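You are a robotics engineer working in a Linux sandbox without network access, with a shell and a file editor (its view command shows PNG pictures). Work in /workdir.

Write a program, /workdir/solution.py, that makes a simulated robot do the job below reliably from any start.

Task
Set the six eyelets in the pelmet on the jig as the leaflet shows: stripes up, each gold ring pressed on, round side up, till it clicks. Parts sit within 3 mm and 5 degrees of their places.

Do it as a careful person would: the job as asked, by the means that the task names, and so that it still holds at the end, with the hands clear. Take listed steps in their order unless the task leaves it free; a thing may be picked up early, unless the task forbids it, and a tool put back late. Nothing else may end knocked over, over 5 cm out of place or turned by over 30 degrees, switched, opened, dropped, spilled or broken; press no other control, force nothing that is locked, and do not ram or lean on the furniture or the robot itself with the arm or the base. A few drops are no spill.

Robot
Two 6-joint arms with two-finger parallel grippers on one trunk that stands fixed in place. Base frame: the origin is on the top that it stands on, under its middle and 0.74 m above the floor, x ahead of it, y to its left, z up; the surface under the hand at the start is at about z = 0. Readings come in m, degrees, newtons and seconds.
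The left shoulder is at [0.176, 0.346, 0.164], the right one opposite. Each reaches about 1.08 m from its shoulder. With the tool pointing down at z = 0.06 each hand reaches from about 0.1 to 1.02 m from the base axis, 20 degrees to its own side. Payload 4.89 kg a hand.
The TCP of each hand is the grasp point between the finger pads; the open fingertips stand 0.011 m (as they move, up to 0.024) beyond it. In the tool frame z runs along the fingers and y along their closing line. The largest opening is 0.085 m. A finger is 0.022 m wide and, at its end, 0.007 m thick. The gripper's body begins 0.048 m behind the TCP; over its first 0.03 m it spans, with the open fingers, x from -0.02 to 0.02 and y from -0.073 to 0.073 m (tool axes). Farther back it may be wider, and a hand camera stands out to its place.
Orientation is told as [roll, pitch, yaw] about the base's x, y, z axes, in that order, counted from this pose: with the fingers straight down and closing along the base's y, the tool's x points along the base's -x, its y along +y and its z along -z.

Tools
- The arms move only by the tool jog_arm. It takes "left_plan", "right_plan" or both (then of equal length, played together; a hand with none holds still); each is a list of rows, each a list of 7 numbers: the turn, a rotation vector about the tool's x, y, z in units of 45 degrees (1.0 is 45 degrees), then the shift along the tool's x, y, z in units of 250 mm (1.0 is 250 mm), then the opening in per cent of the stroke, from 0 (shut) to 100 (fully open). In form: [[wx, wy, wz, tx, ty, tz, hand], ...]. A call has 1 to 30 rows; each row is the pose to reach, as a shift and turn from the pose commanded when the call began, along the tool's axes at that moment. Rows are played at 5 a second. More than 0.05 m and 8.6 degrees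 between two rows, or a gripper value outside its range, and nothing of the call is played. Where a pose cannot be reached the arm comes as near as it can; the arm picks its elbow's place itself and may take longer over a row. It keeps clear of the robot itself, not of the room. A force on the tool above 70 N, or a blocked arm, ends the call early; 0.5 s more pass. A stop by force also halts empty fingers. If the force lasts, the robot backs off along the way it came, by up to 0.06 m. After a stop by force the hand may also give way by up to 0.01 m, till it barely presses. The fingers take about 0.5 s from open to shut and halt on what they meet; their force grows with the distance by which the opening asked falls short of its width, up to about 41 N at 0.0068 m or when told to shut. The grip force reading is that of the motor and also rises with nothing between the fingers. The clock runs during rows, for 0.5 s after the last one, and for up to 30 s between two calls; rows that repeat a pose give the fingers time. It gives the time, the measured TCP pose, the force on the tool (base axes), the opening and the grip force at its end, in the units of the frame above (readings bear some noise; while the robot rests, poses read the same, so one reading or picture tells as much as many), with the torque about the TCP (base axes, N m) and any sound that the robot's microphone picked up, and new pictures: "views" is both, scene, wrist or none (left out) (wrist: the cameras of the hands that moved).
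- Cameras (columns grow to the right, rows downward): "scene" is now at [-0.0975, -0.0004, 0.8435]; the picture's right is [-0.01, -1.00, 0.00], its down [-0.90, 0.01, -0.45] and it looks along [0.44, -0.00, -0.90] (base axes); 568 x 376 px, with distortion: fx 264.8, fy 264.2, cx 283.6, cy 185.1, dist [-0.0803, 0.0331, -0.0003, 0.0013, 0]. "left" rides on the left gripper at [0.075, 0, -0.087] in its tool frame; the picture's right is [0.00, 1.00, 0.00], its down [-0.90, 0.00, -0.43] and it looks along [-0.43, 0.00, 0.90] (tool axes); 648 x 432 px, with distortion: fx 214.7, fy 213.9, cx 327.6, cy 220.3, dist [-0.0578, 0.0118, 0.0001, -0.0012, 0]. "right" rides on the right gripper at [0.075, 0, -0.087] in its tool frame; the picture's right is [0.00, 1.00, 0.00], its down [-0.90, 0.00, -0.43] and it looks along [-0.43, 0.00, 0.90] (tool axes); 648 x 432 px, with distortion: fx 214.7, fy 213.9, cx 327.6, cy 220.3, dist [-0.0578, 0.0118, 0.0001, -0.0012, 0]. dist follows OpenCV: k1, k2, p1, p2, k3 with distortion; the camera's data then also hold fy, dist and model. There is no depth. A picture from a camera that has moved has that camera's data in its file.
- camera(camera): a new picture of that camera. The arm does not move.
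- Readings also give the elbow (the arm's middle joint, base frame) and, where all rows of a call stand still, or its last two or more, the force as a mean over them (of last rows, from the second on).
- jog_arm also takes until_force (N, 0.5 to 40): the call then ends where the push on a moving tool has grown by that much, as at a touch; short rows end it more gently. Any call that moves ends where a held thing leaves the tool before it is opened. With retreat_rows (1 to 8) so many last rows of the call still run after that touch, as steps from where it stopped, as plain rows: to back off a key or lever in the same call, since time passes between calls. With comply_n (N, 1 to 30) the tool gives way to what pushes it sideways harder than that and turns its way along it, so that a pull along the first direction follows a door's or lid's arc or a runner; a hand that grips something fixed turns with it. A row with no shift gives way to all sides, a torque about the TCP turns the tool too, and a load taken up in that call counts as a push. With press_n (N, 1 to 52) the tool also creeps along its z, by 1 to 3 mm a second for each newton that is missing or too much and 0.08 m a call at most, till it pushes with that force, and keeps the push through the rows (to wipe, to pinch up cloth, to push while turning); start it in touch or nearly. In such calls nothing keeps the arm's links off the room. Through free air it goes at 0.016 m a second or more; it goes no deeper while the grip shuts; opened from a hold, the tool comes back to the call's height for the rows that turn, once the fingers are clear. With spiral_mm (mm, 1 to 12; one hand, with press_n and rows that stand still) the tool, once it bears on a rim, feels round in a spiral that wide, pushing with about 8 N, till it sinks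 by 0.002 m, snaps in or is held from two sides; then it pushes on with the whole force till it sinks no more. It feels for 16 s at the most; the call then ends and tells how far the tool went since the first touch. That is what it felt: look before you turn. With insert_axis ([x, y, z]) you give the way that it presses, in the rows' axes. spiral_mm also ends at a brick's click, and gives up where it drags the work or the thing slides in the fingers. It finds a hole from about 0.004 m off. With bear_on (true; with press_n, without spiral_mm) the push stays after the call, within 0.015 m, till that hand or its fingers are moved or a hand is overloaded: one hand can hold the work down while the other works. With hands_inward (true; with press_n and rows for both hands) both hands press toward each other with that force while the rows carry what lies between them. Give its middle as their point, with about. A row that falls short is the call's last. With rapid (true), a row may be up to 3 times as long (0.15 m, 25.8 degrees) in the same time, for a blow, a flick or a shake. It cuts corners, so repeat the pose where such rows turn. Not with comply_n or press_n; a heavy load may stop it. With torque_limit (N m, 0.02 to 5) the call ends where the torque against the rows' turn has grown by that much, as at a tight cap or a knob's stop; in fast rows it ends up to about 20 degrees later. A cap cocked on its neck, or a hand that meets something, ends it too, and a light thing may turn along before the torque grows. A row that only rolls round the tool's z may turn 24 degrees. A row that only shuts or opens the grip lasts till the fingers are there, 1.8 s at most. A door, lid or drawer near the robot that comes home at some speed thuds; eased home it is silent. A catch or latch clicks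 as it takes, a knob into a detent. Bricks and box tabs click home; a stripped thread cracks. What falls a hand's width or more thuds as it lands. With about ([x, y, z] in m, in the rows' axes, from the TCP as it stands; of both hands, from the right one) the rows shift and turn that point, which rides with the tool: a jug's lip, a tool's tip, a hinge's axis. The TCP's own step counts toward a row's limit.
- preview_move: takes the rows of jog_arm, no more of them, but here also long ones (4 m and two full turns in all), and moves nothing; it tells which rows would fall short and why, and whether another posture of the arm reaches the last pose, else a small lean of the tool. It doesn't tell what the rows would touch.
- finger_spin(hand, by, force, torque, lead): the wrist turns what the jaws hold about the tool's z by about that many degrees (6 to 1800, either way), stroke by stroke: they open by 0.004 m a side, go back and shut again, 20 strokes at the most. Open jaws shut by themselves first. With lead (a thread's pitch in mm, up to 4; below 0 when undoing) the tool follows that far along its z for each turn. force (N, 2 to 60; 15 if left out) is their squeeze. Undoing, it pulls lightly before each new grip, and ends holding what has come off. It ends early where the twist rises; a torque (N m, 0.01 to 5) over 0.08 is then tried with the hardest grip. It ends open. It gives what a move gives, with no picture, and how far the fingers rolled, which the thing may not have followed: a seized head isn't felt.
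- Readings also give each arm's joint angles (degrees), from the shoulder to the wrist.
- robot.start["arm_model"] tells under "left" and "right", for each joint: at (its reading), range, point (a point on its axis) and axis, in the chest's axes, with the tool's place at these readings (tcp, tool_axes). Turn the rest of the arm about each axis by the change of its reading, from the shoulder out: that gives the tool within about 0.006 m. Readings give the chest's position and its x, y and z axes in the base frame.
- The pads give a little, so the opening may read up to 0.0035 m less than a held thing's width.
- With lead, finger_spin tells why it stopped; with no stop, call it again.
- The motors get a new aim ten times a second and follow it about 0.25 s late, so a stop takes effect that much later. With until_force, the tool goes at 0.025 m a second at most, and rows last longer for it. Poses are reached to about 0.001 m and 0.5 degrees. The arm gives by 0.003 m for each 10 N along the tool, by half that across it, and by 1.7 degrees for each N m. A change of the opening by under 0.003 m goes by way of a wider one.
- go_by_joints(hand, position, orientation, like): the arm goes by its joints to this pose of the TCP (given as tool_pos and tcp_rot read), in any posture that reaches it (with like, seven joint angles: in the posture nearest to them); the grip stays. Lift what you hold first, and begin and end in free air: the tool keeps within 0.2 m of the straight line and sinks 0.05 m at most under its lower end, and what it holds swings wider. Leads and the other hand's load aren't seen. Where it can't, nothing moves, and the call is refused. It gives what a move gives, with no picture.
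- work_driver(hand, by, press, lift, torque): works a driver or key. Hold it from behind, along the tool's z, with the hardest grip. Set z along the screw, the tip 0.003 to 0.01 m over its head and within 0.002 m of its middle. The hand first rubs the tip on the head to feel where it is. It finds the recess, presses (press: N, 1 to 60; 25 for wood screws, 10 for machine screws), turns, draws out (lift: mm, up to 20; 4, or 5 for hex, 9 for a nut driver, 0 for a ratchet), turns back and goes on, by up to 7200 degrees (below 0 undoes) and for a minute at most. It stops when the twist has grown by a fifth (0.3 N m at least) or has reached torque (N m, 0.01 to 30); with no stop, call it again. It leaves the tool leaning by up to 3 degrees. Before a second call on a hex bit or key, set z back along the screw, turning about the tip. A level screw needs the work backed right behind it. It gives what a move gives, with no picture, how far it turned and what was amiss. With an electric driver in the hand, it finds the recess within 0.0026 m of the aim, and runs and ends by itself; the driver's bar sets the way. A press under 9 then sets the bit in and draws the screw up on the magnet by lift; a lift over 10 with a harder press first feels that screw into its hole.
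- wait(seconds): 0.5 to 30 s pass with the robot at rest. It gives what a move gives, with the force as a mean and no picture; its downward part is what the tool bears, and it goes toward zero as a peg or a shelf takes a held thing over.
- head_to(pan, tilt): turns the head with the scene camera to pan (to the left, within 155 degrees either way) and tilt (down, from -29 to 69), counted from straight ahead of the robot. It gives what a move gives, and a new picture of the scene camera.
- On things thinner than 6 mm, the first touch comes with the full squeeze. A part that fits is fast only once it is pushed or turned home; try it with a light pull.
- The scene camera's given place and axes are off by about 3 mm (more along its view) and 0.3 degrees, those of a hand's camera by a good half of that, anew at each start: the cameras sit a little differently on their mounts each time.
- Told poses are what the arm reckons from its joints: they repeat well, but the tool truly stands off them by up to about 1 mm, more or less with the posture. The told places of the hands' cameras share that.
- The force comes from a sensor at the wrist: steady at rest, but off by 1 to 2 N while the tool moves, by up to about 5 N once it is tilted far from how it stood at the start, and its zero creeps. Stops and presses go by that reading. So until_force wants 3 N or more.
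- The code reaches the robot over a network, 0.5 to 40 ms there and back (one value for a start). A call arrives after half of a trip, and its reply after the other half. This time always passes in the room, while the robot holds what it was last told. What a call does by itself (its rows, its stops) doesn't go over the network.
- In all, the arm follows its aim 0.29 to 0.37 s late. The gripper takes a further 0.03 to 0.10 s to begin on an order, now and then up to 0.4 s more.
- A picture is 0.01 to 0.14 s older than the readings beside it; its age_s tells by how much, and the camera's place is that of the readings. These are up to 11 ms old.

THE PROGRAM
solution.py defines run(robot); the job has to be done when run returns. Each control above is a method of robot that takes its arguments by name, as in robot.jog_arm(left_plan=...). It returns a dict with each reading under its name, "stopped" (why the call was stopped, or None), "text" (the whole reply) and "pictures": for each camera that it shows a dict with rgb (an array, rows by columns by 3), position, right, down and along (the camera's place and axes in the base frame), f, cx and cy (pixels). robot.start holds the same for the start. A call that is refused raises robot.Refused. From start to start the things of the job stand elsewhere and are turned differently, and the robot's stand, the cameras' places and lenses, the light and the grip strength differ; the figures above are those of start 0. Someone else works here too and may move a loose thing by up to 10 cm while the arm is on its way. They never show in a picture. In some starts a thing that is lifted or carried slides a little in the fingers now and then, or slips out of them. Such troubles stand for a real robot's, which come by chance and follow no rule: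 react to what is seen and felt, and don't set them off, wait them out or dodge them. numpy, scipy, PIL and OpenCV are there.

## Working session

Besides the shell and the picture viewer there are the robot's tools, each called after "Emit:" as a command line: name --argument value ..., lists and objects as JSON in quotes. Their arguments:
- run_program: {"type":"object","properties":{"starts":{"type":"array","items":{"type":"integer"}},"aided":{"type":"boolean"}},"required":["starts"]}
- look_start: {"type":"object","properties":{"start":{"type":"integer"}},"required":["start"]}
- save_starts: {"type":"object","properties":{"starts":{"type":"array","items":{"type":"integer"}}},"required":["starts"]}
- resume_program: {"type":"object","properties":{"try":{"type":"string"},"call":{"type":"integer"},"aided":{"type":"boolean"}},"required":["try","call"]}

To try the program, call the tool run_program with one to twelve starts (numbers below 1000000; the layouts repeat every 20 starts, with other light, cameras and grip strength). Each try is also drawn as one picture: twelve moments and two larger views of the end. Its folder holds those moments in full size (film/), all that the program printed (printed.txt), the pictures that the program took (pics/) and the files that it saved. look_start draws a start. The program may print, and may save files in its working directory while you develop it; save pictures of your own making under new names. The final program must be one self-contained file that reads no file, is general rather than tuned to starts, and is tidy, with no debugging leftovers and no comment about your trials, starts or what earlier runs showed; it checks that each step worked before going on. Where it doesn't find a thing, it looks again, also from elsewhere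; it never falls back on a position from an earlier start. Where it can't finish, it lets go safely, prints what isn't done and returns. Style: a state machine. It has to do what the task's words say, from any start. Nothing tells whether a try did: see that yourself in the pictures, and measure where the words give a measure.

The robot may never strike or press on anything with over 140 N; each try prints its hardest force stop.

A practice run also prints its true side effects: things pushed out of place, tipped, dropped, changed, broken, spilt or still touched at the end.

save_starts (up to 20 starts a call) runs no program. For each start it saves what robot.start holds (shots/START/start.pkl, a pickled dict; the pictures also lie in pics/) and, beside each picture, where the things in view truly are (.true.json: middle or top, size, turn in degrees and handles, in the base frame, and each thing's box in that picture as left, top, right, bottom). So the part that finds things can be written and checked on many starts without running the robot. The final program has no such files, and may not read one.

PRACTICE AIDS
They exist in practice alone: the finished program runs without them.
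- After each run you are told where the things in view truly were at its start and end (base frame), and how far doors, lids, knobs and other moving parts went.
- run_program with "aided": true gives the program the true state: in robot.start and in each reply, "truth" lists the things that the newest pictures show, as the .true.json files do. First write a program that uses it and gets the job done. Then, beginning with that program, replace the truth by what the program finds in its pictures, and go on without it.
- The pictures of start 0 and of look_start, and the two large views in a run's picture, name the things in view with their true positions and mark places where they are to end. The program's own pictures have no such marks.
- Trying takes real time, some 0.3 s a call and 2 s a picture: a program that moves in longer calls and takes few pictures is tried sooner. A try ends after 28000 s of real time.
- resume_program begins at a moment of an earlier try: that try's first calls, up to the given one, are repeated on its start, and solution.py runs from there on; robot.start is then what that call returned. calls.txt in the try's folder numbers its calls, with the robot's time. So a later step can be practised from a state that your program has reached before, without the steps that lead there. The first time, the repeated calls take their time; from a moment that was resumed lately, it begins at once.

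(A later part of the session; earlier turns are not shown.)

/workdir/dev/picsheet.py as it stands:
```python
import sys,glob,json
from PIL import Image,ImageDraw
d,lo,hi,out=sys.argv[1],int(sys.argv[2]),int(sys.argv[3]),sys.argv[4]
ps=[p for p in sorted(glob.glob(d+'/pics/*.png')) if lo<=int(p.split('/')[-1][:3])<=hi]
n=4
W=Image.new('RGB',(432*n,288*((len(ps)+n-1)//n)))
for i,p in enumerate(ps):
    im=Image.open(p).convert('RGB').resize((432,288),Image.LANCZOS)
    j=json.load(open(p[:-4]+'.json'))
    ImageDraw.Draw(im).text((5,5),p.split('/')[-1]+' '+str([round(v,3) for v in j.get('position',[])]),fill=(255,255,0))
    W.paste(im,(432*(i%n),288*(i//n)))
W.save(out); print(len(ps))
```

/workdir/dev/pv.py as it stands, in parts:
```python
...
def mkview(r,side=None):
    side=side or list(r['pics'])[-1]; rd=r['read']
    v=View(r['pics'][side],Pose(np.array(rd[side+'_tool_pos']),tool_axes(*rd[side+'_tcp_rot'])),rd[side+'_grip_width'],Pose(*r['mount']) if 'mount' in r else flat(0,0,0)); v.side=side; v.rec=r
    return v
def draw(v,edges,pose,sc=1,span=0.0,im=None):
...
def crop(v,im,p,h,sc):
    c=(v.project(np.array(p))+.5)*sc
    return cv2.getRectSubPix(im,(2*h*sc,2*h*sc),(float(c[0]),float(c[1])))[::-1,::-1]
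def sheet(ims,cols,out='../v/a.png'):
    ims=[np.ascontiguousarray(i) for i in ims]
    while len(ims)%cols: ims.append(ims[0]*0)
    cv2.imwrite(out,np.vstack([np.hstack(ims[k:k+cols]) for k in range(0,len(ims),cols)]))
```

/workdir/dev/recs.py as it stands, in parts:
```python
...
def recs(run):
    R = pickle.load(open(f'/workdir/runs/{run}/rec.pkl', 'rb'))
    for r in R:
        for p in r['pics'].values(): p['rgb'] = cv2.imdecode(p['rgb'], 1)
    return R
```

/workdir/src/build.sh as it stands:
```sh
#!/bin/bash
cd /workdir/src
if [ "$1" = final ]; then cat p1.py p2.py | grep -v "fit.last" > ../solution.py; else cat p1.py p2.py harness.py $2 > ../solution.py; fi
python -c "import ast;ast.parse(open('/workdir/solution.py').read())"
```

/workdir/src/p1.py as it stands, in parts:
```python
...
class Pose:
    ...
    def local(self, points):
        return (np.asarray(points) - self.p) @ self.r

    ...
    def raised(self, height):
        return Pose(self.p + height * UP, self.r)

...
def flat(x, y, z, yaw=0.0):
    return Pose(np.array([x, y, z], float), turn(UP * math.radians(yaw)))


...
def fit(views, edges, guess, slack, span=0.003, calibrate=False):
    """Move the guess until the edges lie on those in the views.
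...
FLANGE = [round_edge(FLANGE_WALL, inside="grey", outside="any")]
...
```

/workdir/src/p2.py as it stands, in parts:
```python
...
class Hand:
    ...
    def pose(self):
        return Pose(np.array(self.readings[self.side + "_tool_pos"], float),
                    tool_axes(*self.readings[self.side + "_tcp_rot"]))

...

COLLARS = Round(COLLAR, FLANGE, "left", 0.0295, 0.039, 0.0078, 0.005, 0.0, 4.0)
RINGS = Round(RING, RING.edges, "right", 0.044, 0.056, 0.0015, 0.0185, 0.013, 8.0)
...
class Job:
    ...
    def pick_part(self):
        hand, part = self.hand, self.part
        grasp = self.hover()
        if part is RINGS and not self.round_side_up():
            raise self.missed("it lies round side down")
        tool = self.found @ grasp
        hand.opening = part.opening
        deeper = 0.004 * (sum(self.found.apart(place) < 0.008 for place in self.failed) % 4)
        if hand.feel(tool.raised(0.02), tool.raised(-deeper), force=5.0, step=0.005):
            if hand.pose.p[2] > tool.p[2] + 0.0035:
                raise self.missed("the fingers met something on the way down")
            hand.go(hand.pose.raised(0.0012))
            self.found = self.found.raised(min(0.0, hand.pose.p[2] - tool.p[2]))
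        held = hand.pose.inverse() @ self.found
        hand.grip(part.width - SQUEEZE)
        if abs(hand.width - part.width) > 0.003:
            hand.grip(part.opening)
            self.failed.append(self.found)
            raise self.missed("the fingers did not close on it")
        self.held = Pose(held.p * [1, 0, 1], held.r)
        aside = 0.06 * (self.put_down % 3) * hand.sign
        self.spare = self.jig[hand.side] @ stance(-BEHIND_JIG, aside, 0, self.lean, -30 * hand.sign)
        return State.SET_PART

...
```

Emit:
run_program --starts '[218,214]' --aided true

```text
start 218: the program ran to its end; ended at 425 s after 317 calls; force stops 2, the hardest at 70 N; side effects: none; picture: runs/044_start218/film.png
truly, at the start (base frame, m): buckram strip middle [0.419, 0.289, 0.025], turned -85.0 degrees; striped pelmet middle [0.42, -0.235, 0.026], turned -91.0 degrees; eyelet collar middle [0.207, 0.375, 0.014], turned -89.0 degrees; eyelet collar middle [0.208, 0.302, 0.014], turned -89.0 degrees; eyelet collar middle [0.277, 0.449, 0.014], turned -89.0 degrees; eyelet collar middle [0.279, 0.376, 0.014], turned -89.0 degrees; eyelet collar middle [0.28, 0.303, 0.014], turned -89.0 degrees; eyelet ring middle [0.211, -0.288, 0.009], turned -87.0 degrees; eyelet ring middle [0.215, -0.361, 0.009], turned -87.0 degrees; eyelet ring middle [0.219, -0.434, 0.009], turned -87.0 degrees; eyelet ring middle [0.282, -0.284, 0.009], turned -87.0 degrees; eyelet ring middle [0.287, -0.357, 0.009], turned -87.0 degrees; eyelet ring middle [0.291, -0.43, 0.009], turned -87.0 degrees; leaflet middle [0.613, 0.032, 0.133], turned -89.0 degrees; pelmet rest middle [0.42, -0.235, 0.012], turned -91.0 degrees; buckram rest middle [0.419, 0.289,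 0.012], turned -85.0 degrees
truly, at the end (base frame, m): buckram strip middle [0.419, 0.289, 0.025], turned -85.0 degrees; striped pelmet middle [0.42, -0.235, 0.026], turned -91.0 degrees; eyelet collar middle [0.206, 0.447, 0.014], turned -89.0 degrees; eyelet collar middle [0.213, 0.386, 0.014], turned -92.0 degrees; eyelet collar middle [0.22, 0.307, 0.014], turned -85.0 degrees; eyelet collar middle [0.278, 0.449, 0.014], turned -89.0 degrees; eyelet collar middle [0.279, 0.376, 0.014], turned -89.0 degrees; eyelet collar middle [0.29, 0.312, 0.014], turned -99.0 degrees; eyelet ring middle [0.211, -0.288, 0.009], turned -87.0 degrees; eyelet ring middle [0.215, -0.361, 0.009], turned -87.0 degrees; eyelet ring middle [0.219, -0.434, 0.009], turned -87.0 degrees; eyelet ring middle [0.282, -0.284, 0.009], turned -87.0 degrees; eyelet ring middle [0.287, -0.357, 0.009], turned -87.0 degrees; eyelet ring middle [0.291, -0.43, 0.009], turned -87.0 degrees; back ring tray middle [0.243, 0.375, 0.005], turned -89.0 degrees; buckram rest middle [0.419, 0.289, 0.012], turned -85.0 degrees
found [208.5 302.1   4. ]
found [280.7 304.    3.8]
found [207.4 374.7   3.8]
END t 424.7 calls 317 finished False {}

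start 214: the program ran to its end; ended at 399 s after 317 calls; force stops 3, the hardest at 70 N; side effects: none; picture: runs/044_start214/film.png
truly, at the start (base frame, m): buckram strip middle [0.41, 0.235, 0.025], turned -90.0 degrees; striped pelmet middle [0.414, -0.306, 0.026], turned -85.0 degrees; eyelet collar middle [0.23, 0.472, 0.014], turned -96.0 degrees; eyelet collar middle [0.222, 0.399, 0.014], turned -96.0 degrees; eyelet collar middle [0.215, 0.327, 0.014], turned -96.0 degrees; eyelet collar middle [0.301, 0.465, 0.014], turned -96.0 degrees; eyelet collar middle [0.294, 0.392, 0.014], turned -96.0 degrees; eyelet collar middle [0.287, 0.32, 0.014], turned -96.0 degrees; eyelet ring middle [0.217, -0.297, 0.009], turned -98.0 degrees; eyelet ring middle [0.206, -0.369, 0.009], turned -98.0 degrees; eyelet ring middle [0.196, -0.442, 0.009], turned -98.0 degrees; eyelet ring middle [0.288, -0.308, 0.009], turned -98.0 degrees; eyelet ring middle [0.278, -0.38, 0.009], turned -98.0 degrees; eyelet ring middle [0.267, -0.452, 0.009], turned -98.0 degrees; leaflet middle [0.617, -0.036, 0.133], turned -90.0 degrees; buckram rest middle [0.41, 0.235, 0.012], turned -90.0 degrees
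truly, at the end (base frame, m): buckram strip middle [0.41, 0.235, 0.025], turned -90.0 degrees; striped pelmet middle [0.414, -0.306, 0.026], turned -85.0 degrees; eyelet collar middle [0.23, 0.472, 0.014], turned -96.0 degrees; eyelet collar middle [0.222, 0.4, 0.014], turned -96.0 degrees; eyelet collar middle [0.223, 0.336, 0.014], turned -106.0 degrees; eyelet collar middle [0.301, 0.465, 0.014], turned -96.0 degrees; eyelet collar middle [0.295, 0.404, 0.014], turned -94.0 degrees; eyelet collar middle [0.292, 0.33, 0.014], turned -100.0 degrees; eyelet ring middle [0.217, -0.297, 0.009], turned -98.0 degrees; eyelet ring middle [0.206, -0.369, 0.009], turned -98.0 degrees; eyelet ring middle [0.196, -0.442, 0.009], turned -98.0 degrees; eyelet ring middle [0.288, -0.308, 0.009], turned -98.0 degrees; eyelet ring middle [0.278, -0.38, 0.009], turned -98.0 degrees; eyelet ring middle [0.267, -0.452, 0.009], turned -98.0 degrees; back ring tray middle [0.258, 0.396, 0.005], turned -96.0 degrees; buckram rest middle [0.41, 0.235, 0.012], turned -90.0 degrees
found [286.7 319.3   4.5]
found [214.8 326.7   4.5]
found [293.7 392.5   4.6]
END t 399.0 calls 317 finished False {}
```

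```bash
cd /workdir; cp solution_v2.py solution.py; for s in 218 214; do echo == $s; sed 's/F\[[^,]*,[^,]*, /Fz/; s/\]//; s/hit/h/' runs/044_start$s/res.txt | awk '{a[(NR-1)%24]=a[(NR-1)%24] sprintf("%-50s",$0)} END{for(i=0;i<24;i++)print a[i]}'; done
```

```text
== 218
dz+2.0 dy0 h0 z39.3 Fz1.0 w29.2                   dz+2.0 dy0 h0 z39.2 Fz1.3 w30.0                   dz+2.0 dy0 h0 z39.8 Fz0.6 w29.2                   
dz+2.0 dy1 h0 z40.0 Fz0.0 w29.2                   dz+2.0 dy1 h0 z39.7 Fz1.2 w30.0                   dz+2.0 dy1 h0 z40.1 Fz0.5 w29.2                   
dz+2.0 dy2 h0 z39.7 Fz0.0 w29.2                   dz+2.0 dy2 h0 z39.8 Fz0.8 w30.0                   dz+2.0 dy2 h0 z39.7 Fz0.3 w29.2                   
dz+2.0 dy3 h0 z40.2 Fz1.0 w29.2                   dz+2.0 dy3 h0 z39.6 Fz0.7 w30.0                   dz+2.0 dy3 h0 z39.9 Fz0.3 w28.8                   
dz+1.0 dy0 h0 z39.0 Fz0.2 w29.2                   dz+1.0 dy0 h0 z38.7 Fz1.1 w30.0                   dz+1.0 dy0 h0 z39.0 Fz3.0 w28.8                   
dz+1.0 dy1 h0 z38.8 Fz1.5 w29.2                   dz+1.0 dy1 h0 z39.3 Fz0.5 w30.0                   dz+1.0 dy1 h0 z39.4 Fz0.4 w28.8                   
dz+1.0 dy2 h0 z39.1 Fz0.1 w28.8                   dz+1.0 dy2 h0 z38.8 Fz1.9 w30.0                   dz+1.0 dy2 h0 z38.7 Fz0.7 w28.8                   
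dz+1.0 dy3 h0 z39.2 Fz0.0 w28.8                   dz+1.0 dy3 h0 z38.3 Fz3.1 w30.0                   dz+1.0 dy3 h0 z39.0 Fz1.0 w28.8                   
dz+0.0 dy0 h0 z38.2 Fz3.5 w28.8                   dz+0.0 dy0 h0 z38.1 Fz3.0 w30.0                   dz+0.0 dy0 h0 z38.3 Fz3.8 w28.8                   
dz+0.0 dy1 h0 z37.9 Fz3.2 w29.2                   dz+0.0 dy1 h0 z37.8 Fz5.6 w30.0                   dz+0.0 dy1 h0 z37.9 Fz4.4 w28.8                   
dz+0.0 dy2 h0 z38.0 Fz4.2 w28.8                   dz+0.0 dy2 h0 z38.0 Fz6.3 w30.0                   dz+0.0 dy2 h0 z37.7 Fz3.6 w28.8                   
dz+0.0 dy3 h0 z37.7 Fz3.2 w28.8                   dz+0.0 dy3 h0 z38.1 Fz3.2 w30.0                   dz+0.0 dy3 h0 z38.7 Fz1.4 w28.8                   
dz-0.5 dy0 h0 z38.0 Fz7.4 w28.8                   dz-0.5 dy0 h0 z37.8 Fz7.2 w30.0                   dz-0.5 dy0 h0 z37.8 Fz6.3 w28.8                   
dz-0.5 dy1 h0 z37.8 Fz3.4 w28.8                   dz-0.5 dy1 h0 z37.7 Fz4.3 w30.0                   dz-0.5 dy1 h0 z38.1 Fz7.7 w28.8                   
dz-0.5 dy2 h0 z37.7 Fz4.4 w29.2 STOP              dz-0.5 dy2 h0 z37.8 Fz6.8 w30.0                   dz-0.5 dy2 h0 z37.9 Fz7.5 w29.2                   
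dz-0.5 dy3 h0 z37.9 Fz3.7 w28.8                   dz-0.5 dy3 h0 z38.0 Fz4.6 w30.0                   dz-0.5 dy3 h0 z37.8 Fz7.2 w28.8                   
dz-1.0 dy0 h0 z37.7 Fz7.4 w28.8                   dz-1.0 dy0 h1 z38.1 Fz3.9 w30.0                   dz-1.0 dy0 h1 z37.9 Fz3.3 w28.8                   
dz-1.0 dy1 h0 z37.7 Fz7.5 w28.8                   dz-1.0 dy1 h1 z37.9 Fz2.4 w30.0                   dz-1.0 dy1 h1 z37.8 Fz3.9 w29.2                   
dz-1.0 dy2 h1 z38.0 Fz4.2 w28.8                   dz-1.0 dy2 h1 z37.9 Fz5.1 w30.0                   dz-1.0 dy2 h0 z37.6 Fz6.8 w28.8                   
dz-1.0 dy3 h0 z37.8 Fz5.2 w28.8                   dz-1.0 dy3 h1 z38.1 Fz3.9 w29.6                   dz-1.0 dy3 h1 z37.8 Fz5.2 w28.8                   
dz-1.5 dy0 h1 z37.6 Fz5.4 w28.8                   dz-1.5 dy0 h1 z37.9 Fz3.3 w29.6                   dz-1.5 dy0 h0 z37.5 Fz6.9 w29.2                   
dz-1.5 dy1 h1 z37.8 Fz4.0 w28.8                   dz-1.5 dy1 h1 z37.7 Fz3.0 w29.6                   dz-1.5 dy1 h1 z37.7 Fz5.3 w28.8                   
dz-1.5 dy2 h1 z37.8 Fz3.9 w28.8                   dz-1.5 dy2 h1 z37.6 Fz2.0 w29.2 STOP              dz-1.5 dy2 h1 z38.0 Fz4.2 w28.8                   
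dz-1.5 dy3 h1 z37.8 Fz4.8 w28.8                   dz-1.5 dy3 h1 z37.8 Fz4.1 w29.2                   dz-1.5 dy3 h1 z37.9 Fz4.9 w28.8                   
== 214
dz+2.0 dy0 h0 z40.0 Fz2.6 w29.1                   dz+2.0 dy0 h0 z40.3 Fz1.7 w30.1                   dz+2.0 dy0 h0 z40.2 Fz2.0 w30.1                   
dz+2.0 dy1 h0 z40.5 Fz2.4 w29.1                   dz+2.0 dy1 h0 z40.1 Fz2.1 w30.1                   dz+2.0 dy1 h0 z40.5 Fz2.3 w30.1                   
dz+2.0 dy2 h0 z40.8 Fz1.2 w29.1                   dz+2.0 dy2 h0 z41.1 Fz2.3 w29.5                   dz+2.0 dy2 h0 z41.0 Fz1.8 w30.1                   
dz+2.0 dy3 h0 z40.3 Fz2.3 w28.8                   dz+2.0 dy3 h0 z40.3 Fz2.1 w29.5                   dz+2.0 dy3 h0 z40.4 Fz1.4 w30.1                   
dz+1.0 dy0 h0 z39.7 Fz2.2 w28.8                   dz+1.0 dy0 h0 z39.0 Fz2.4 w29.5                   dz+1.0 dy0 h0 z39.8 Fz1.5 w30.1                   
dz+1.0 dy1 h0 z39.6 Fz2.1 w28.8                   dz+1.0 dy1 h0 z39.5 Fz1.2 w29.5                   dz+1.0 dy1 h0 z39.3 Fz2.0 w30.1                   
dz+1.0 dy2 h0 z39.7 Fz1.3 w28.8                   dz+1.0 dy2 h0 z39.9 Fz1.6 w29.5                   dz+1.0 dy2 h0 z40.1 Fz2.5 w30.1                   
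dz+1.0 dy3 h0 z39.1 Fz1.5 w28.8                   dz+1.0 dy3 h0 z39.3 Fz1.7 w29.5                   dz+1.0 dy3 h0 z39.1 Fz1.3 w30.1                   
dz+0.0 dy0 h0 z38.6 Fz5.1 w28.8                   dz+0.0 dy0 h0 z38.7 Fz3.3 w29.5                   dz+0.0 dy0 h0 z38.3 Fz5.0 w30.1                   
dz+0.0 dy1 h0 z37.9 Fz5.9 w28.8                   dz+0.0 dy1 h0 z38.5 Fz4.9 w29.5                   dz+0.0 dy1 h0 z38.8 Fz3.5 w30.1                   
dz+0.0 dy2 h0 z38.4 Fz5.0 w28.8                   dz+0.0 dy2 h0 z38.8 Fz2.3 w29.5                   dz+0.0 dy2 h0 z38.0 Fz5.0 w30.1                   
dz+0.0 dy3 h0 z38.5 Fz3.2 w28.8                   dz+0.0 dy3 h0 z38.5 Fz3.2 w29.1                   dz+0.0 dy3 h0 z38.4 Fz4.2 w30.1                   
dz-0.5 dy0 h0 z38.1 Fz5.8 w28.8                   dz-0.5 dy0 h0 z38.2 Fz4.4 w29.1                   dz-0.5 dy0 h1 z38.1 Fz5.2 w30.1                   
dz-0.5 dy1 h1 z38.0 Fz4.7 w29.1                   dz-0.5 dy1 h0 z38.2 Fz5.2 w29.1                   dz-0.5 dy1 h0 z37.9 Fz1.2 w30.1 STOP              
dz-0.5 dy2 h0 z38.0 Fz5.6 w29.1                   dz-0.5 dy2 h0 z38.1 Fz8.2 w28.8                   dz-0.5 dy2 h0 z37.9 Fz5.6 w30.1                   
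dz-0.5 dy3 h0 z38.1 Fz5.5 w28.8                   dz-0.5 dy3 h0 z38.0 Fz4.9 w28.8                   dz-0.5 dy3 h0 z38.2 Fz4.7 w30.1                   
dz-1.0 dy0 h0 z38.0 Fz5.1 w28.8                   dz-1.0 dy0 h0 z38.0 Fz4.9 w28.8                   dz-1.0 dy0 h0 z38.0 Fz7.0 w30.1                   
dz-1.0 dy1 h0 z37.9 Fz7.9 w28.8                   dz-1.0 dy1 h0 z38.0 Fz5.8 w28.8                   dz-1.0 dy1 h0 z37.9 Fz5.0 w30.1                   
dz-1.0 dy2 h0 z37.9 Fz1.6 w29.1 STOP              dz-1.0 dy2 h0 z38.0 Fz9.1 w28.8                   dz-1.0 dy2 h1 z38.3 Fz4.9 w30.1                   
dz-1.0 dy3 h1 z37.9 Fz5.7 w29.1                   dz-1.0 dy3 h0 z38.0 Fz9.4 w29.1                   dz-1.0 dy3 h0 z38.1 Fz4.8 w30.1                   
dz-1.5 dy0 h1 z38.1 Fz5.1 w28.8                   dz-1.5 dy0 h1 z37.9 Fz4.8 w29.1                   dz-1.5 dy0 h1 z38.0 Fz5.6 w30.1                   
dz-1.5 dy1 h1 z38.0 Fz5.8 w28.8                   dz-1.5 dy1 h1 z38.0 Fz5.7 w28.8                   dz-1.5 dy1 h1 z38.1 Fz5.4 w30.1                   
dz-1.5 dy2 h0 z38.2 Fz9.8 w28.8                   dz-1.5 dy2 h1 z38.2 Fz4.2 w28.8                   dz-1.5 dy2 h1 z38.2 Fz5.2 w30.1                   
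dz-1.5 dy3 h0 z37.8 Fz8.8 w28.8                   dz-1.5 dy3 h1 z38.2 Fz9.1 w28.8 STOP              dz-1.5 dy3 h1 z38.3 Fz4.7 w30.1                   
```

```bash
cd /workdir; python dev/picsheet.py runs/039_start213 22 56 /tmp/s213.png
```

```text
9
```

View /tmp/s213.png

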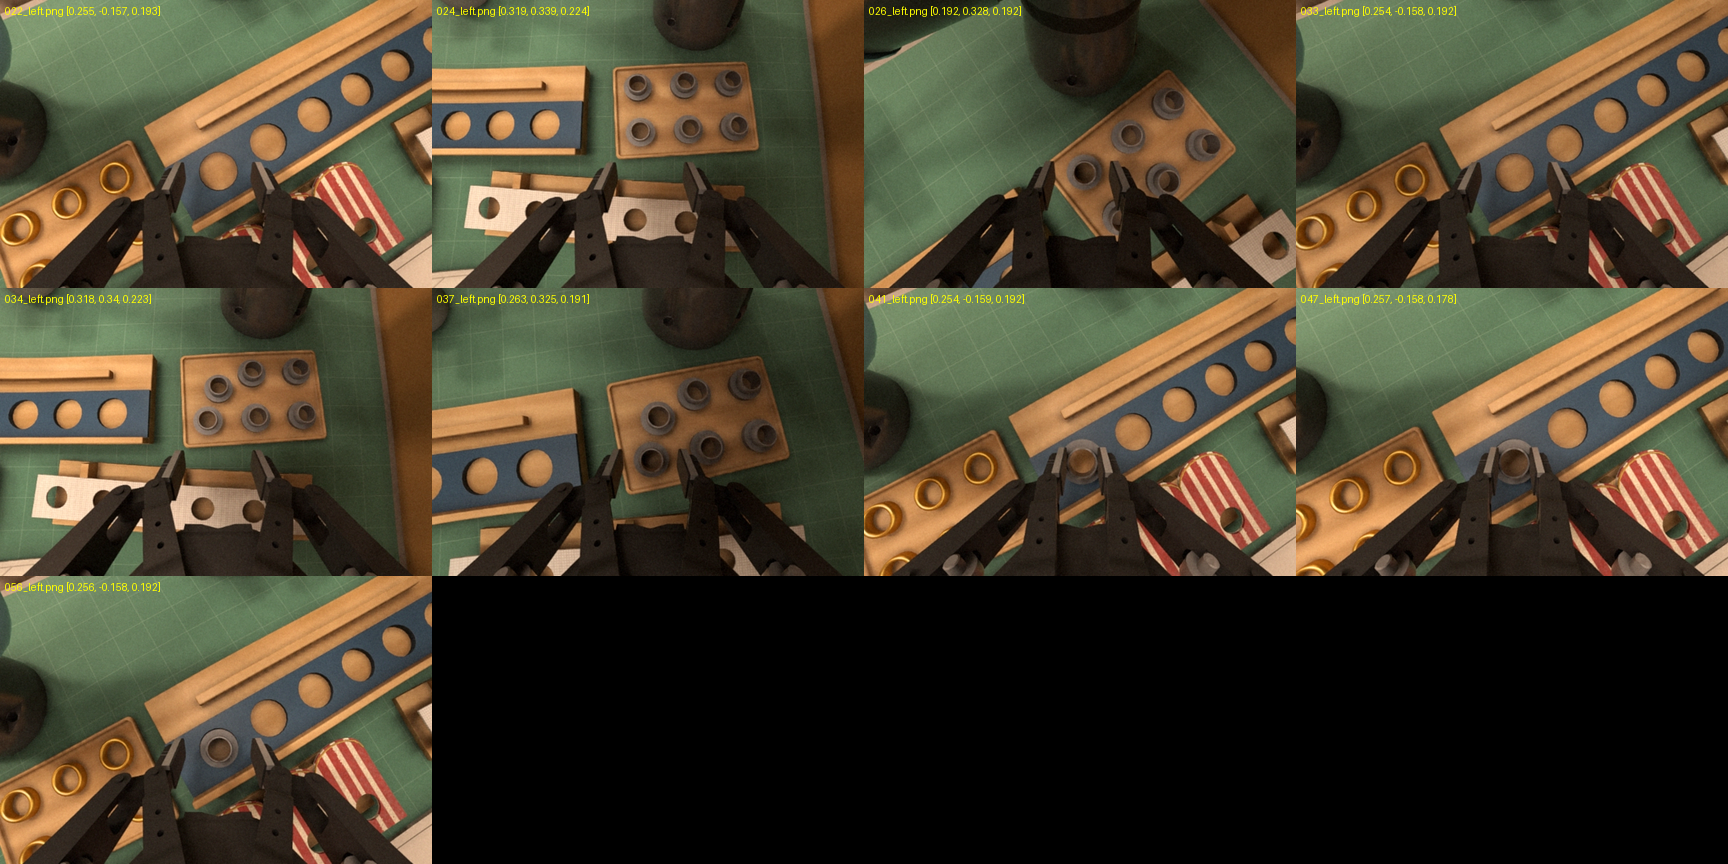

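```bash
cd /workdir; cat runs/031_start*/printed.txt | grep -v ^END; sed -i 's/^COLLARS = Round(COLLAR, FLANGE, "left", 0.0295, 0.039, 0.0078,/COLLARS = Round(COLLAR, FLANGE, "left", 0.0295, 0.039, 0.0088,/; s/hand.go(hand.pose.raised(0.0012))/hand.go(hand.pose.raised(0.0018))/' src/p2.py; src/build.sh final; diff solution.py solution_v2.py; src/build.sh dev
```

```text
541c541
< COLLARS = Round(COLLAR, FLANGE, "left", 0.0295, 0.039, 0.0088, 0.005, 0.0, 4.0)
---
> COLLARS = Round(COLLAR, FLANGE, "left", 0.0295, 0.039, 0.0078, 0.005, 0.0, 4.0)
894c894
<             hand.go(hand.pose.raised(0.0018))
---
>             hand.go(hand.pose.raised(0.0012))
```

Emit:
run_program --starts '[214,218,201,206]' --aided true

```text
start 214: the program ran to its end; ended at 401 s after 239 calls; force stops 0; side effects: none; picture: runs/045_start214/film.png
truly, at the start (base frame, m): buckram strip middle [0.41, 0.235, 0.025], turned -90.0 degrees; striped pelmet middle [0.414, -0.306, 0.026], turned -85.0 degrees; eyelet collar middle [0.23, 0.472, 0.014], turned -96.0 degrees; eyelet collar middle [0.222, 0.399, 0.014], turned -96.0 degrees; eyelet collar middle [0.215, 0.327, 0.014], turned -96.0 degrees; eyelet collar middle [0.301, 0.465, 0.014], turned -96.0 degrees; eyelet collar middle [0.294, 0.392, 0.014], turned -96.0 degrees; eyelet collar middle [0.287, 0.32, 0.014], turned -96.0 degrees; eyelet ring middle [0.217, -0.297, 0.009], turned -98.0 degrees; eyelet ring middle [0.206, -0.369, 0.009], turned -98.0 degrees; eyelet ring middle [0.196, -0.442, 0.009], turned -98.0 degrees; eyelet ring middle [0.288, -0.308, 0.009], turned -98.0 degrees; eyelet ring middle [0.278, -0.38, 0.009], turned -98.0 degrees; eyelet ring middle [0.267, -0.452, 0.009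], turned -98.0 degrees; leaflet middle [0.617, -0.036, 0.133], turned -90.0 degrees; buckram rest middle [0.41, 0.235, 0.012], turned -90.0 degrees
truly, at the end (base frame, m): buckram strip middle [0.271, 0.011, 0.029], turned -90.0 degrees; striped pelmet middle [0.243, 0.011, 0.031], turned -90.0 degrees; eyelet collar middle [0.271, 0.186, 0.029], turned -133.0 degrees; eyelet collar middle [0.27, 0.046, 0.029], turned -118.0 degrees; eyelet collar middle [0.271, -0.095, 0.029], turned -95.0 degrees; eyelet collar middle [0.27, 0.115, 0.029], turned -136.0 degrees; eyelet collar middle [0.27, -0.025, 0.029], turned -119.0 degrees; eyelet collar middle [0.271, -0.165, 0.029], turned -102.0 degrees; eyelet ring middle [0.271, 0.186, 0.037], turned -107.0 degrees; eyelet ring middle [0.27, 0.046, 0.037], turned -87.0 degrees; eyelet ring middle [0.271, -0.095, 0.037], turned -58.0 degrees; eyelet ring middle [0.27, 0.115, 0.037], turned -98.0 degrees; eyelet ring middle [0.27, -0.025, 0.037], turned -79.0 degrees; eyelet ring middle [0.271, -0.165, 0.037], turned -59.0 degrees; pelmet rest middle [0.415, -0.306, 0.012], turned -85.0 degrees; back ring tray middle [0.258, 0.396, 0.005], turned -96.0 degrees
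END t 401.1 calls 239 finished True {('collar 6', 'fetch'): 2, ('collar 6', ('doubt', 1)): 2}

start 218: the program ran to its end; ended at 396 s after 226 calls; force stops 0; side effects: none; picture: runs/045_start218/film.png
truly, at the start (base frame, m): buckram strip middle [0.419, 0.289, 0.025], turned -85.0 degrees; striped pelmet middle [0.42, -0.235, 0.026], turned -91.0 degrees; eyelet collar middle [0.207, 0.375, 0.014], turned -89.0 degrees; eyelet collar middle [0.208, 0.302, 0.014], turned -89.0 degrees; eyelet collar middle [0.277, 0.449, 0.014], turned -89.0 degrees; eyelet collar middle [0.279, 0.376, 0.014], turned -89.0 degrees; eyelet collar middle [0.28, 0.303, 0.014], turned -89.0 degrees; eyelet ring middle [0.211, -0.288, 0.009], turned -87.0 degrees; eyelet ring middle [0.215, -0.361, 0.009], turned -87.0 degrees; eyelet ring middle [0.219, -0.434, 0.009], turned -87.0 degrees; eyelet ring middle [0.282, -0.284, 0.009], turned -87.0 degrees; eyelet ring middle [0.287, -0.357, 0.009], turned -87.0 degrees; eyelet ring middle [0.291, -0.43, 0.009], turned -87.0 degrees; leaflet middle [0.613, 0.032, 0.133], turned -89.0 degrees; pelmet rest middle [0.42, -0.235, 0.012], turned -91.0 degrees; buckram rest middle [0.419, 0.289, 0.012], turned -85.0 degrees
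truly, at the end (base frame, m): buckram strip middle [0.271, 0.01, 0.029], turned -90.0 degrees; striped pelmet middle [0.243, 0.011, 0.031], turned -90.0 degrees; eyelet collar middle [0.27, 0.184, 0.029], turned -134.0 degrees; eyelet collar middle [0.271, 0.045, 0.029], turned -105.0 degrees; eyelet collar middle [0.27, -0.025, 0.029], turned -78.0 degrees; eyelet collar middle [0.27, 0.115, 0.029], turned -127.0 degrees; eyelet collar middle [0.27, -0.095, 0.029], turned -108.0 degrees; eyelet collar middle [0.271, -0.165, 0.029], turned -90.0 degrees; eyelet ring middle [0.27, 0.115, 0.037], turned -97.0 degrees; eyelet ring middle [0.27, -0.025, 0.037], turned -78.0 degrees; eyelet ring middle [0.271, -0.165, 0.037], turned -52.0 degrees; eyelet ring middle [0.27, 0.184, 0.037], turned -87.0 degrees; eyelet ring middle [0.271, 0.045, 0.037], turned -72.0 degrees; eyelet ring middle [0.27, -0.095, 0.037], turned -54.0 degrees; buckram rest middle [0.419, 0.289, 0.012], turned -85.0 degrees; front ring tray middle [0.251, -0.359, 0.005], turned -87.0 degrees
END t 396.1 calls 226 finished True {}

start 201: the program ran to its end; ended at 383 s after 228 calls; force stops 0; side effects: none; picture: runs/045_start201/film.png
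truly, at the start (base frame, m): buckram strip middle [0.414, 0.257, 0.025], turned -93.0 degrees; striped pelmet middle [0.409, -0.215, 0.026], turned -90.0 degrees; eyelet collar middle [0.216, 0.463, 0.014], turned -90.0 degrees; eyelet collar middle [0.216, 0.39, 0.014], turned -90.0 degrees; eyelet collar middle [0.216, 0.317, 0.014], turned -90.0 degrees; eyelet collar middle [0.288, 0.463, 0.014], turned -90.0 degrees; eyelet collar middle [0.288, 0.39, 0.014], turned -90.0 degrees; eyelet collar middle [0.288, 0.317, 0.014], turned -90.0 degrees; eyelet ring middle [0.202, -0.374, 0.009], turned -86.0 degrees; eyelet ring middle [0.207, -0.447, 0.009], turned -86.0 degrees; eyelet ring middle [0.27, -0.297, 0.009], turned -86.0 degrees; eyelet ring middle [0.274, -0.37, 0.009], turned -86.0 degrees; eyelet ring middle [0.279, -0.443, 0.009], turned -86.0 degrees; leaflet middle [0.588, 0.05, 0.133], turned -90.0 degrees; back ring tray middle [0.252, 0.39, 0.005], turned -90.0 degrees; pelmet rest middle [0.41, -0.215, 0.012], turned -90.0 degrees
truly, at the end (base frame, m): buckram strip middle [0.271, 0.011, 0.029], turned -90.0 degrees; striped pelmet middle [0.243, 0.01, 0.031], turned -90.0 degrees; eyelet collar middle [0.271, 0.185, 0.029], turned -135.0 degrees; eyelet collar middle [0.27, 0.046, 0.029], turned -109.0 degrees; eyelet collar middle [0.27, -0.095, 0.029], turned -85.0 degrees; eyelet collar middle [0.27, 0.115, 0.029], turned -131.0 degrees; eyelet collar middle [0.271, -0.025, 0.029], turned -112.0 degrees; eyelet collar middle [0.271, -0.165, 0.029], turned -105.0 degrees; eyelet ring middle [0.271, -0.025, 0.037], turned -74.0 degrees; eyelet ring middle [0.271, -0.165, 0.037], turned -45.0 degrees; eyelet ring middle [0.271,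 0.185, 0.037], turned -87.0 degrees; eyelet ring middle [0.27, -0.095, 0.037], turned -51.0 degrees; buckram rest middle [0.414, 0.257, 0.012], turned -93.0 degrees; back ring tray middle [0.252, 0.39, 0.005], turned -90.0 degrees; front ring tray middle [0.238, -0.372, 0.005], turned -86.0 degrees; pelmet rest middle [0.41, -0.215, 0.012], turned -90.0 degrees
END t 382.6 calls 228 finished True {}

start 206: the program ran to its end; ended at 393 s after 227 calls; force stops 0; side effects: none; picture: runs/045_start206/film.png
truly, at the start (base frame, m): buckram strip middle [0.399, 0.242, 0.025], turned -90.0 degrees; striped pelmet middle [0.407, -0.242, 0.026], turned -91.0 degrees; eyelet collar middle [0.206, 0.448, 0.014], turned -86.0 degrees; eyelet collar middle [0.21, 0.375, 0.014], turned -86.0 degrees; eyelet collar middle [0.215, 0.303, 0.014], turned -86.0 degrees; eyelet collar middle [0.278, 0.453, 0.014], turned -86.0 degrees; eyelet collar middle [0.282, 0.38, 0.014], turned -86.0 degrees; eyelet collar middle [0.287, 0.307, 0.014], turned -86.0 degrees; eyelet ring middle [0.218, -0.285, 0.009], turned -93.0 degrees; eyelet ring middle [0.215, -0.358, 0.009], turned -93.0 degrees; eyelet ring middle [0.211, -0.431, 0.009], turned -93.0 degrees; eyelet ring middle [0.29, -0.288, 0.009], turned -93.0 degrees; eyelet ring middle [0.287, -0.361, 0.009], turned -93.0 degrees; eyelet ring middle [0.283, -0.434, 0.009], turned -93.0 degrees; leaflet middle [0.597, 0.031, 0.133], turned -86.0 degrees; pelmet rest middle [0.408, -0.242, 0.012], turned -91.0 degrees
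truly, at the end (base frame, m): buckram strip middle [0.271, 0.01, 0.029], turned -90.0 degrees; striped pelmet middle [0.243, 0.01, 0.031], turned -90.0 degrees; eyelet collar middle [0.27, 0.186, 0.029], turned -128.0 degrees; eyelet collar middle [0.271, -0.025, 0.029], turned -100.0 degrees; eyelet collar middle [0.271, -0.165, 0.029], turned -77.0 degrees; eyelet collar middle [0.27, 0.115, 0.029], turned -125.0 degrees; eyelet collar middle [0.27, 0.045, 0.029], turned -105.0 degrees; eyelet collar middle [0.271, -0.094, 0.029], turned -89.0 degrees; eyelet ring middle [0.27, 0.186, 0.037], turned -103.0 degrees; eyelet ring middle [0.271, -0.025, 0.037], turned -84.0 degrees; eyelet ring middle [0.271, -0.165, 0.037], turned -58.0 degrees; eyelet ring middle [0.27, 0.115, 0.037], turned -93.0 degrees; eyelet ring middle [0.27, 0.045, 0.037], turned -77.0 degrees; eyelet ring middle [0.271, -0.094, 0.037], turned -59.0 degrees; buckram rest middle [0.399, 0.242, 0.012], turned -90.0 degrees; pelmet rest middle [0.408, -0.242, 0.012], turned -91.0 degrees
END t 392.8 calls 227 finished True {}
```

```bash
cd /workdir; grep -n "collar6" runs/045_start214/log.txt | cut -c1-210; echo; grep -h "FEEL set_part:collar" runs/045_start*/log.txt | cut -c1-120; echo; grep -h "pick_part:collar" runs/045_start*/log.txt | grep "jog_ {} " | awk '{print $9, $(NF-1), $NF}' | tr '\n' ';'
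```

```text
91:86 t155.5 check_pocket:collar6 jog_ {'views': 'wrist'} l [0.2737, 0.1824, 0.0804] [-0.2, 30.3, -30.2] w0.0601 F[-0.3, 1.2, 1.4] g0.1  PIC35
92:87 t158.0 find_part:collar6 jog_ {'views': 'wrist'} l [0.339, 0.3407, 0.11] [0.0, 30.0, 0.2] w0.0601 F[-0.7, 1.1, 1.1] g0.0  PIC36
93:88 t158.0 pick_part:collar6 prev {} l [0.339, 0.3407, 0.11] [0.0, 30.0, 0.2] w0.0601 F[-0.7, 1.1, 1.1] g0.0 
94:89 t161.1 pick_part:collar6 jog_ {'views': 'wrist'} l [0.2338, 0.4742, 0.078] [-0.2, 30.0, 17.3] w0.0512 F[-0.2, 1.4, 1.1] g0.0  PIC37
95:90 t163.5 pick_part:collar6 jog_ {'until_force': 5.0} l [0.2349, 0.4734, 0.0392] [-0.1, 30.0, 17.3] w0.0391 F[-0.5, 1.8, 1.2] g0.1 
96:91 t164.8 pick_part:collar6 jog_ {} l [0.2349, 0.4734, 0.0392] [-0.1, 30.0, 17.3] w0.0295 F[-0.5, 1.5, 1.2] g39.8 
97:92 t167.9 set_part:collar6 jog_ {'views': 'wrist'} l [0.2733, 0.1822, 0.0818] [0.3, 30.4, -30.0] w0.0295 F[-0.4, 2.5, 1.1] g39.2  PIC38
98:93 t168.8 set_part:collar6 jog_ {} l [0.2764, 0.1824, 0.0798] [0.3, 30.4, -29.9] w0.0295 F[-1.2, 1.9, 1.3] g39.8 
99:94 t169.6 set_part:collar6 jog_ {} l [0.2756, 0.1813, 0.0771] [0.3, 30.4, -29.9] w0.0295 F[-0.5, 2.1, 1.3] g39.9 
100:95 t170.5 set_part:collar6 jog_ {} l [0.2759, 0.1814, 0.075] [0.3, 30.4, -29.9] w0.0295 F[-0.5, 1.8, 1.4] g40.0 
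101:96 t172.0 set_part:collar6 jog_ {'until_force': 4.0} l [0.2761, 0.1812, 0.0626] [0.3, 30.4, -29.9] w0.0295 F[-0.4, 1.6, 1.6] g39.7 
102:   FEEL set_part:collar6 [ 0.3 -0.4 -5.1] held [-18.2  -0.1  44.6] click False
103:97 t173.2 set_part:collar6 jog_ {} l [0.2761, 0.1812, 0.0626] [0.3, 30.4, -29.9] w0.0397 F[-0.4, 1.6, 2.0] g0.1 
104:98 t174.1 set_part:collar6 jog_ {} l [0.2757, 0.1812, 0.088] [0.3, 30.1, -29.9] w0.0397 F[-0.7, 1.8, 0.9] g0.0 
105:99 t175.4 check_pocket:collar6 jog_ {'views': 'wrist'} l [0.2738, 0.1824, 0.081] [-0.2, 29.9, -30.2] w0.0605 F[-0.5, 2.0, 1.4] g0.1  PIC39
106:100 t177.5 check_jig:collar6 jog_ {'views': 'wrist'} l [0.3201, 0.01, 0.1094] [0.0, 30.3, 0.0] w0.0853 F[-0.2, 1.7, 1.5] g0.1  PIC40
107:101 t181.8 check_pocket:collar6 jog_ {'views': 'wrist'} l [0.2731, 0.1827, 0.0811] [0.3, 30.0, -29.8] w0.0605 F[-0.6, 1.4, 1.6] g0.1  PIC41
108:102 t181.8 pick_part:collar6 prev {} l [0.2731, 0.1827, 0.0811] [0.3, 30.0, -29.8] w0.0605 F[-0.6, 1.4, 1.6] g0.1 
109:103 t183.6 pick_part:collar6 jog_ {'views': 'wrist'} l [0.2712, 0.1803, 0.0835] [5.1, 24.6, -37.5] w0.0505 F[-0.7, 1.2, 0.6] g0.0  PIC42
110:104 t186.0 pick_part:collar6 jog_ {'until_force': 5.0} l [0.2705, 0.1815, 0.0571] [5.5, 24.2, -37.4] w0.0391 F[-0.8, 1.4, 1.0] g0.1 
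111:105 t187.2 pick_part:collar6 jog_ {} l [0.2706, 0.1815, 0.0573] [5.5, 24.2, -37.4] w0.0291 F[-0.4, 1.6, 1.8] g39.0 
112:106 t188.9 set_part:collar6 jog_ {'views': 'wrist'} l [0.2731, 0.1819, 0.0821] [0.1, 30.0, -30.1] w0.0291 F[-0.6, 1.0, 0.7] g39.0  PIC43
113:107 t189.8 set_part:collar6 jog_ {} l [0.2734, 0.1828, 0.0661] [0.1, 30.0, -30.2] w0.0291 F[-0.5, 1.6, 0.7] g39.0 
114:108 t190.7 set_part:collar6 jog_ {} l [0.2735, 0.1828, 0.0641] [0.1, 30.0, -30.2] w0.0291 F[-0.5, 1.7, 1.7] g39.3 
115:109 t191.6 set_part:collar6 jog_ {} l [0.2734, 0.183, 0.0617] [0.1, 30.0, -30.2] w0.0291 F[-0.6, 1.6, 1.3] g39.3 
116:110 t193.1 set_part:collar6 jog_ {'until_force': 4.0} l [0.2743, 0.1829, 0.0547] [0.1, 30.0, -30.2] w0.0291 F[-0.7, 1.7, 1.2] g39.1 
117:   FEEL set_part:collar6 [0.6 0.2 0.3] held [-13.1  -0.3  32.1] click False
118:111 t194.4 set_part:collar6 jog_ {} l [0.2742, 0.1829, 0.0546] [0.1, 30.0, -30.2] w0.0391 F[-0.5, 1.6, 1.1] g0.0 
119:112 t195.3 set_part:collar6 jog_ {} l [0.2738, 0.1832, 0.0796] [0.1, 29.9, -30.2] w0.0391 F[-0.6, 1.8, 0.4] g0.0 
120:113 t196.5 check_pocket:collar6 jog_ {'views': 'wrist'} l [0.2738, 0.1815, 0.0813] [0.1, 29.9, -30.2] w0.0601 F[-0.6, 1.8, 0.9] g0.1  PIC44

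   FEEL set_part:collar1 [-0.  -0.4  0.5] held [-15.6  -0.4  33.3] click False
   FEEL set_part:collar2 [ 0.4 -0.4  0.5] held [-12.7   0.1  31.9] click False
   FEEL set_part:collar3 [0.  0.5 0.5] held [-12.1  -0.1  32.1] click False
   FEEL set_part:collar4 [-0.1  0.2  0.4] held [-13.3  -0.2  31.8] click False
   FEEL set_part:collar5 [-0.2  0.5  0.4] held [-11.9  -0.3  32.3] click False
   FEEL set_part:collar6 [0.5 0.1 0.8] held [-16.2  -0.   34.2] click False
   FEEL set_part:collar1 [ 0.4 -0.6  0.5] held [-13.2  -0.5  32.7] click False
   FEEL set_part:collar2 [ 0.7 -0.6  0.4] held [-12.7  -0.3  32.8] click False
   FEEL set_part:collar3 [ 0.2 -0.3  0.6] held [-13.   -0.7  32.2] click False
   FEEL set_part:collar4 [-0.2  0.1  0.2] held [-13.1  -0.4  32. ] click False
   FEEL set_part:collar5 [ 0.1  0.5 -0.1] held [-13.1  -0.5  32.7] click False
   FEEL set_part:collar6 [-0.  -0.3  0.2] held [-12.7  -0.5  32.5] click False
   FEEL set_part:collar1 [ 0.4 -0.4  0.5] held [-11.9  -0.3  32. ] click False
   FEEL set_part:collar2 [ 0.4 -0.5  0.9] held [-12.8  -0.3  32.4] click False
   FEEL set_part:collar3 [-0.3  0.1  0.1] held [-13.1  -0.4  31.8] click False
   FEEL set_part:collar4 [-0.3  0.3 -0. ] held [-13.  -0.  32.] click False
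   FEEL set_part:collar5 [0.  0.  0.2] held [-12.8   0.2  32.3] click False
   FEEL set_part:collar6 [ 0.3 -0.4 -5.1] held [-18.2  -0.1  44.6] click False
   FEEL set_part:collar6 [0.6 0.2 0.3] held [-13.1  -0.3  32.1] click False
   FEEL set_part:collar1 [-0.1 -0.5  1. ] held [-12.    0.7  31.4] click False
   FEEL set_part:collar2 [0.  0.2 1.1] held [-12.9   0.5  32.4] click False
   FEEL set_part:collar3 [ 0.3 -0.2  0.7] held [-12.4   0.6  31.6] click False
   FEEL set_part:collar4 [ 0.3  0.  -0.1] held [-16.7   0.5  33.2] click False
   FEEL set_part:collar5 [-0.3  0.4 -0. ] held [-12.5   1.1  32.1] click False
   FEEL set_part:collar6 [-0.  -0.4 -0.4] held [-11.9   0.6  33. ] click False

0.0391] 0.1] g33.1;0.039] 0.4] g32.8;0.0391] -0.2] g33.0;0.0393] 1.1] g32.8;0.0388] 0.4] g34.0;0.039] 1.0] g32.9;0.04] 0.2] g27.1;0.0397] -0.3] g27.5;0.0396] -0.3] g26.9;0.039] 2.0] g26.9;0.0395] -1.3] g27.8;0.0395] -0.6] g27.4;0.039] 4.8] g39.8;0.0403] 1.7] g39.7;0.0393] 4.5] g39.6;0.0391] 1.8] g39.7;0.0393] 4.8] g36.6;0.0392] 1.2] g39.8;0.0573] 1.8] g39.0;0.0389] 0.3] g35.7;0.0402] 0.7] g33.1;0.0389] 1.4] g36.4;0.039] 1.1] g35.0;0.039] 1.3] g34.3;0.0389] 4.1] g34.9;
```

```bash
cd /workdir/dev; cat recs.py | head -20; cat > t25.py <<'E'
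from pv import *
R=recs('045_start214')
ims=[]
for k in (32,38,43,39):
    r=R[k]; v=mkview(r)
    print(k,r['tag'],[(t['centre'],t.get('tilt')) for t in r['truth'] if t['name'].endswith('collar') and t['centre'][1]>0.1 and t['centre'][1]<0.25])
    nominal=v.tool([-0.0127,0,0.032])
    if k!=39:
      for sunk in (0,0.004,0.008):
        m=fit([v],FLANGE,flat(*nominal).raised(-sunk),(0.004,0.004,0.003,0.3,0.3,0.01),0.005)
        print('  sunk',sunk,v.tool.local(m.pose.p)*1e3,m.pose.p*1e3,round(m.support,2),round(m.seen,2))
        ims.append(crop(v,draw(v,FLANGE,m.pose,5),nominal,45,5))
sheet(ims,3,'/tmp/a.png')
E
python t25.py
```

```text
import pickle, cv2, numpy as np
def recs(run):
    R = pickle.load(open(f'/workdir/runs/{run}/rec.pkl', 'rb'))
    for r in R:
        for p in r['pics'].values(): p['rgb'] = cv2.imdecode(p['rgb'], 1)
    return R
32 pick_part:collar5 []
  sunk 0 [-13.79   1.17  31.71] [301.81 467.19  44.85] 0.21 0.9
  sunk 0.004 [-15.77   0.88  35.18] [301.84 466.91  40.86] 0.23 0.92
  sunk 0.008 [-17.47   1.1   38.8 ] [301.47 467.09  36.86] 0.2 0.94
38 set_part:collar6 [([0.268, 0.185, 0.057], 0), ([0.27, 0.115, 0.029], 0)]
  sunk 0 [-12.05  -0.28  32.11] [268.18 185.03  48.01] 1.0 0.44
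  sunk 0.004 [-14.05  -0.42  36.18] [267.82 185.1   43.49] 0.52 0.48
  sunk 0.008 [-18.08  -0.23  44.61] [267.26 185.7   34.17] 0.78 0.48
43 set_part:collar6 [([0.269, 0.184, 0.057], 1), ([0.27, 0.115, 0.029], 0)]
  sunk 0 [-13.07  -0.39  32.1 ] [268.84 183.98  47.76] 1.0 0.42
  sunk 0.004 [-13.29  -0.42  32.41] [268.86 183.94  47.39] 1.0 0.42
  sunk 0.008 [-18.65  -0.64  43.53] [267.96 184.23  35.08] 0.82 0.46
39 check_pocket:collar6 [([0.27, 0.184, 0.032], 7), ([0.27, 0.115, 0.029], 0)]
```

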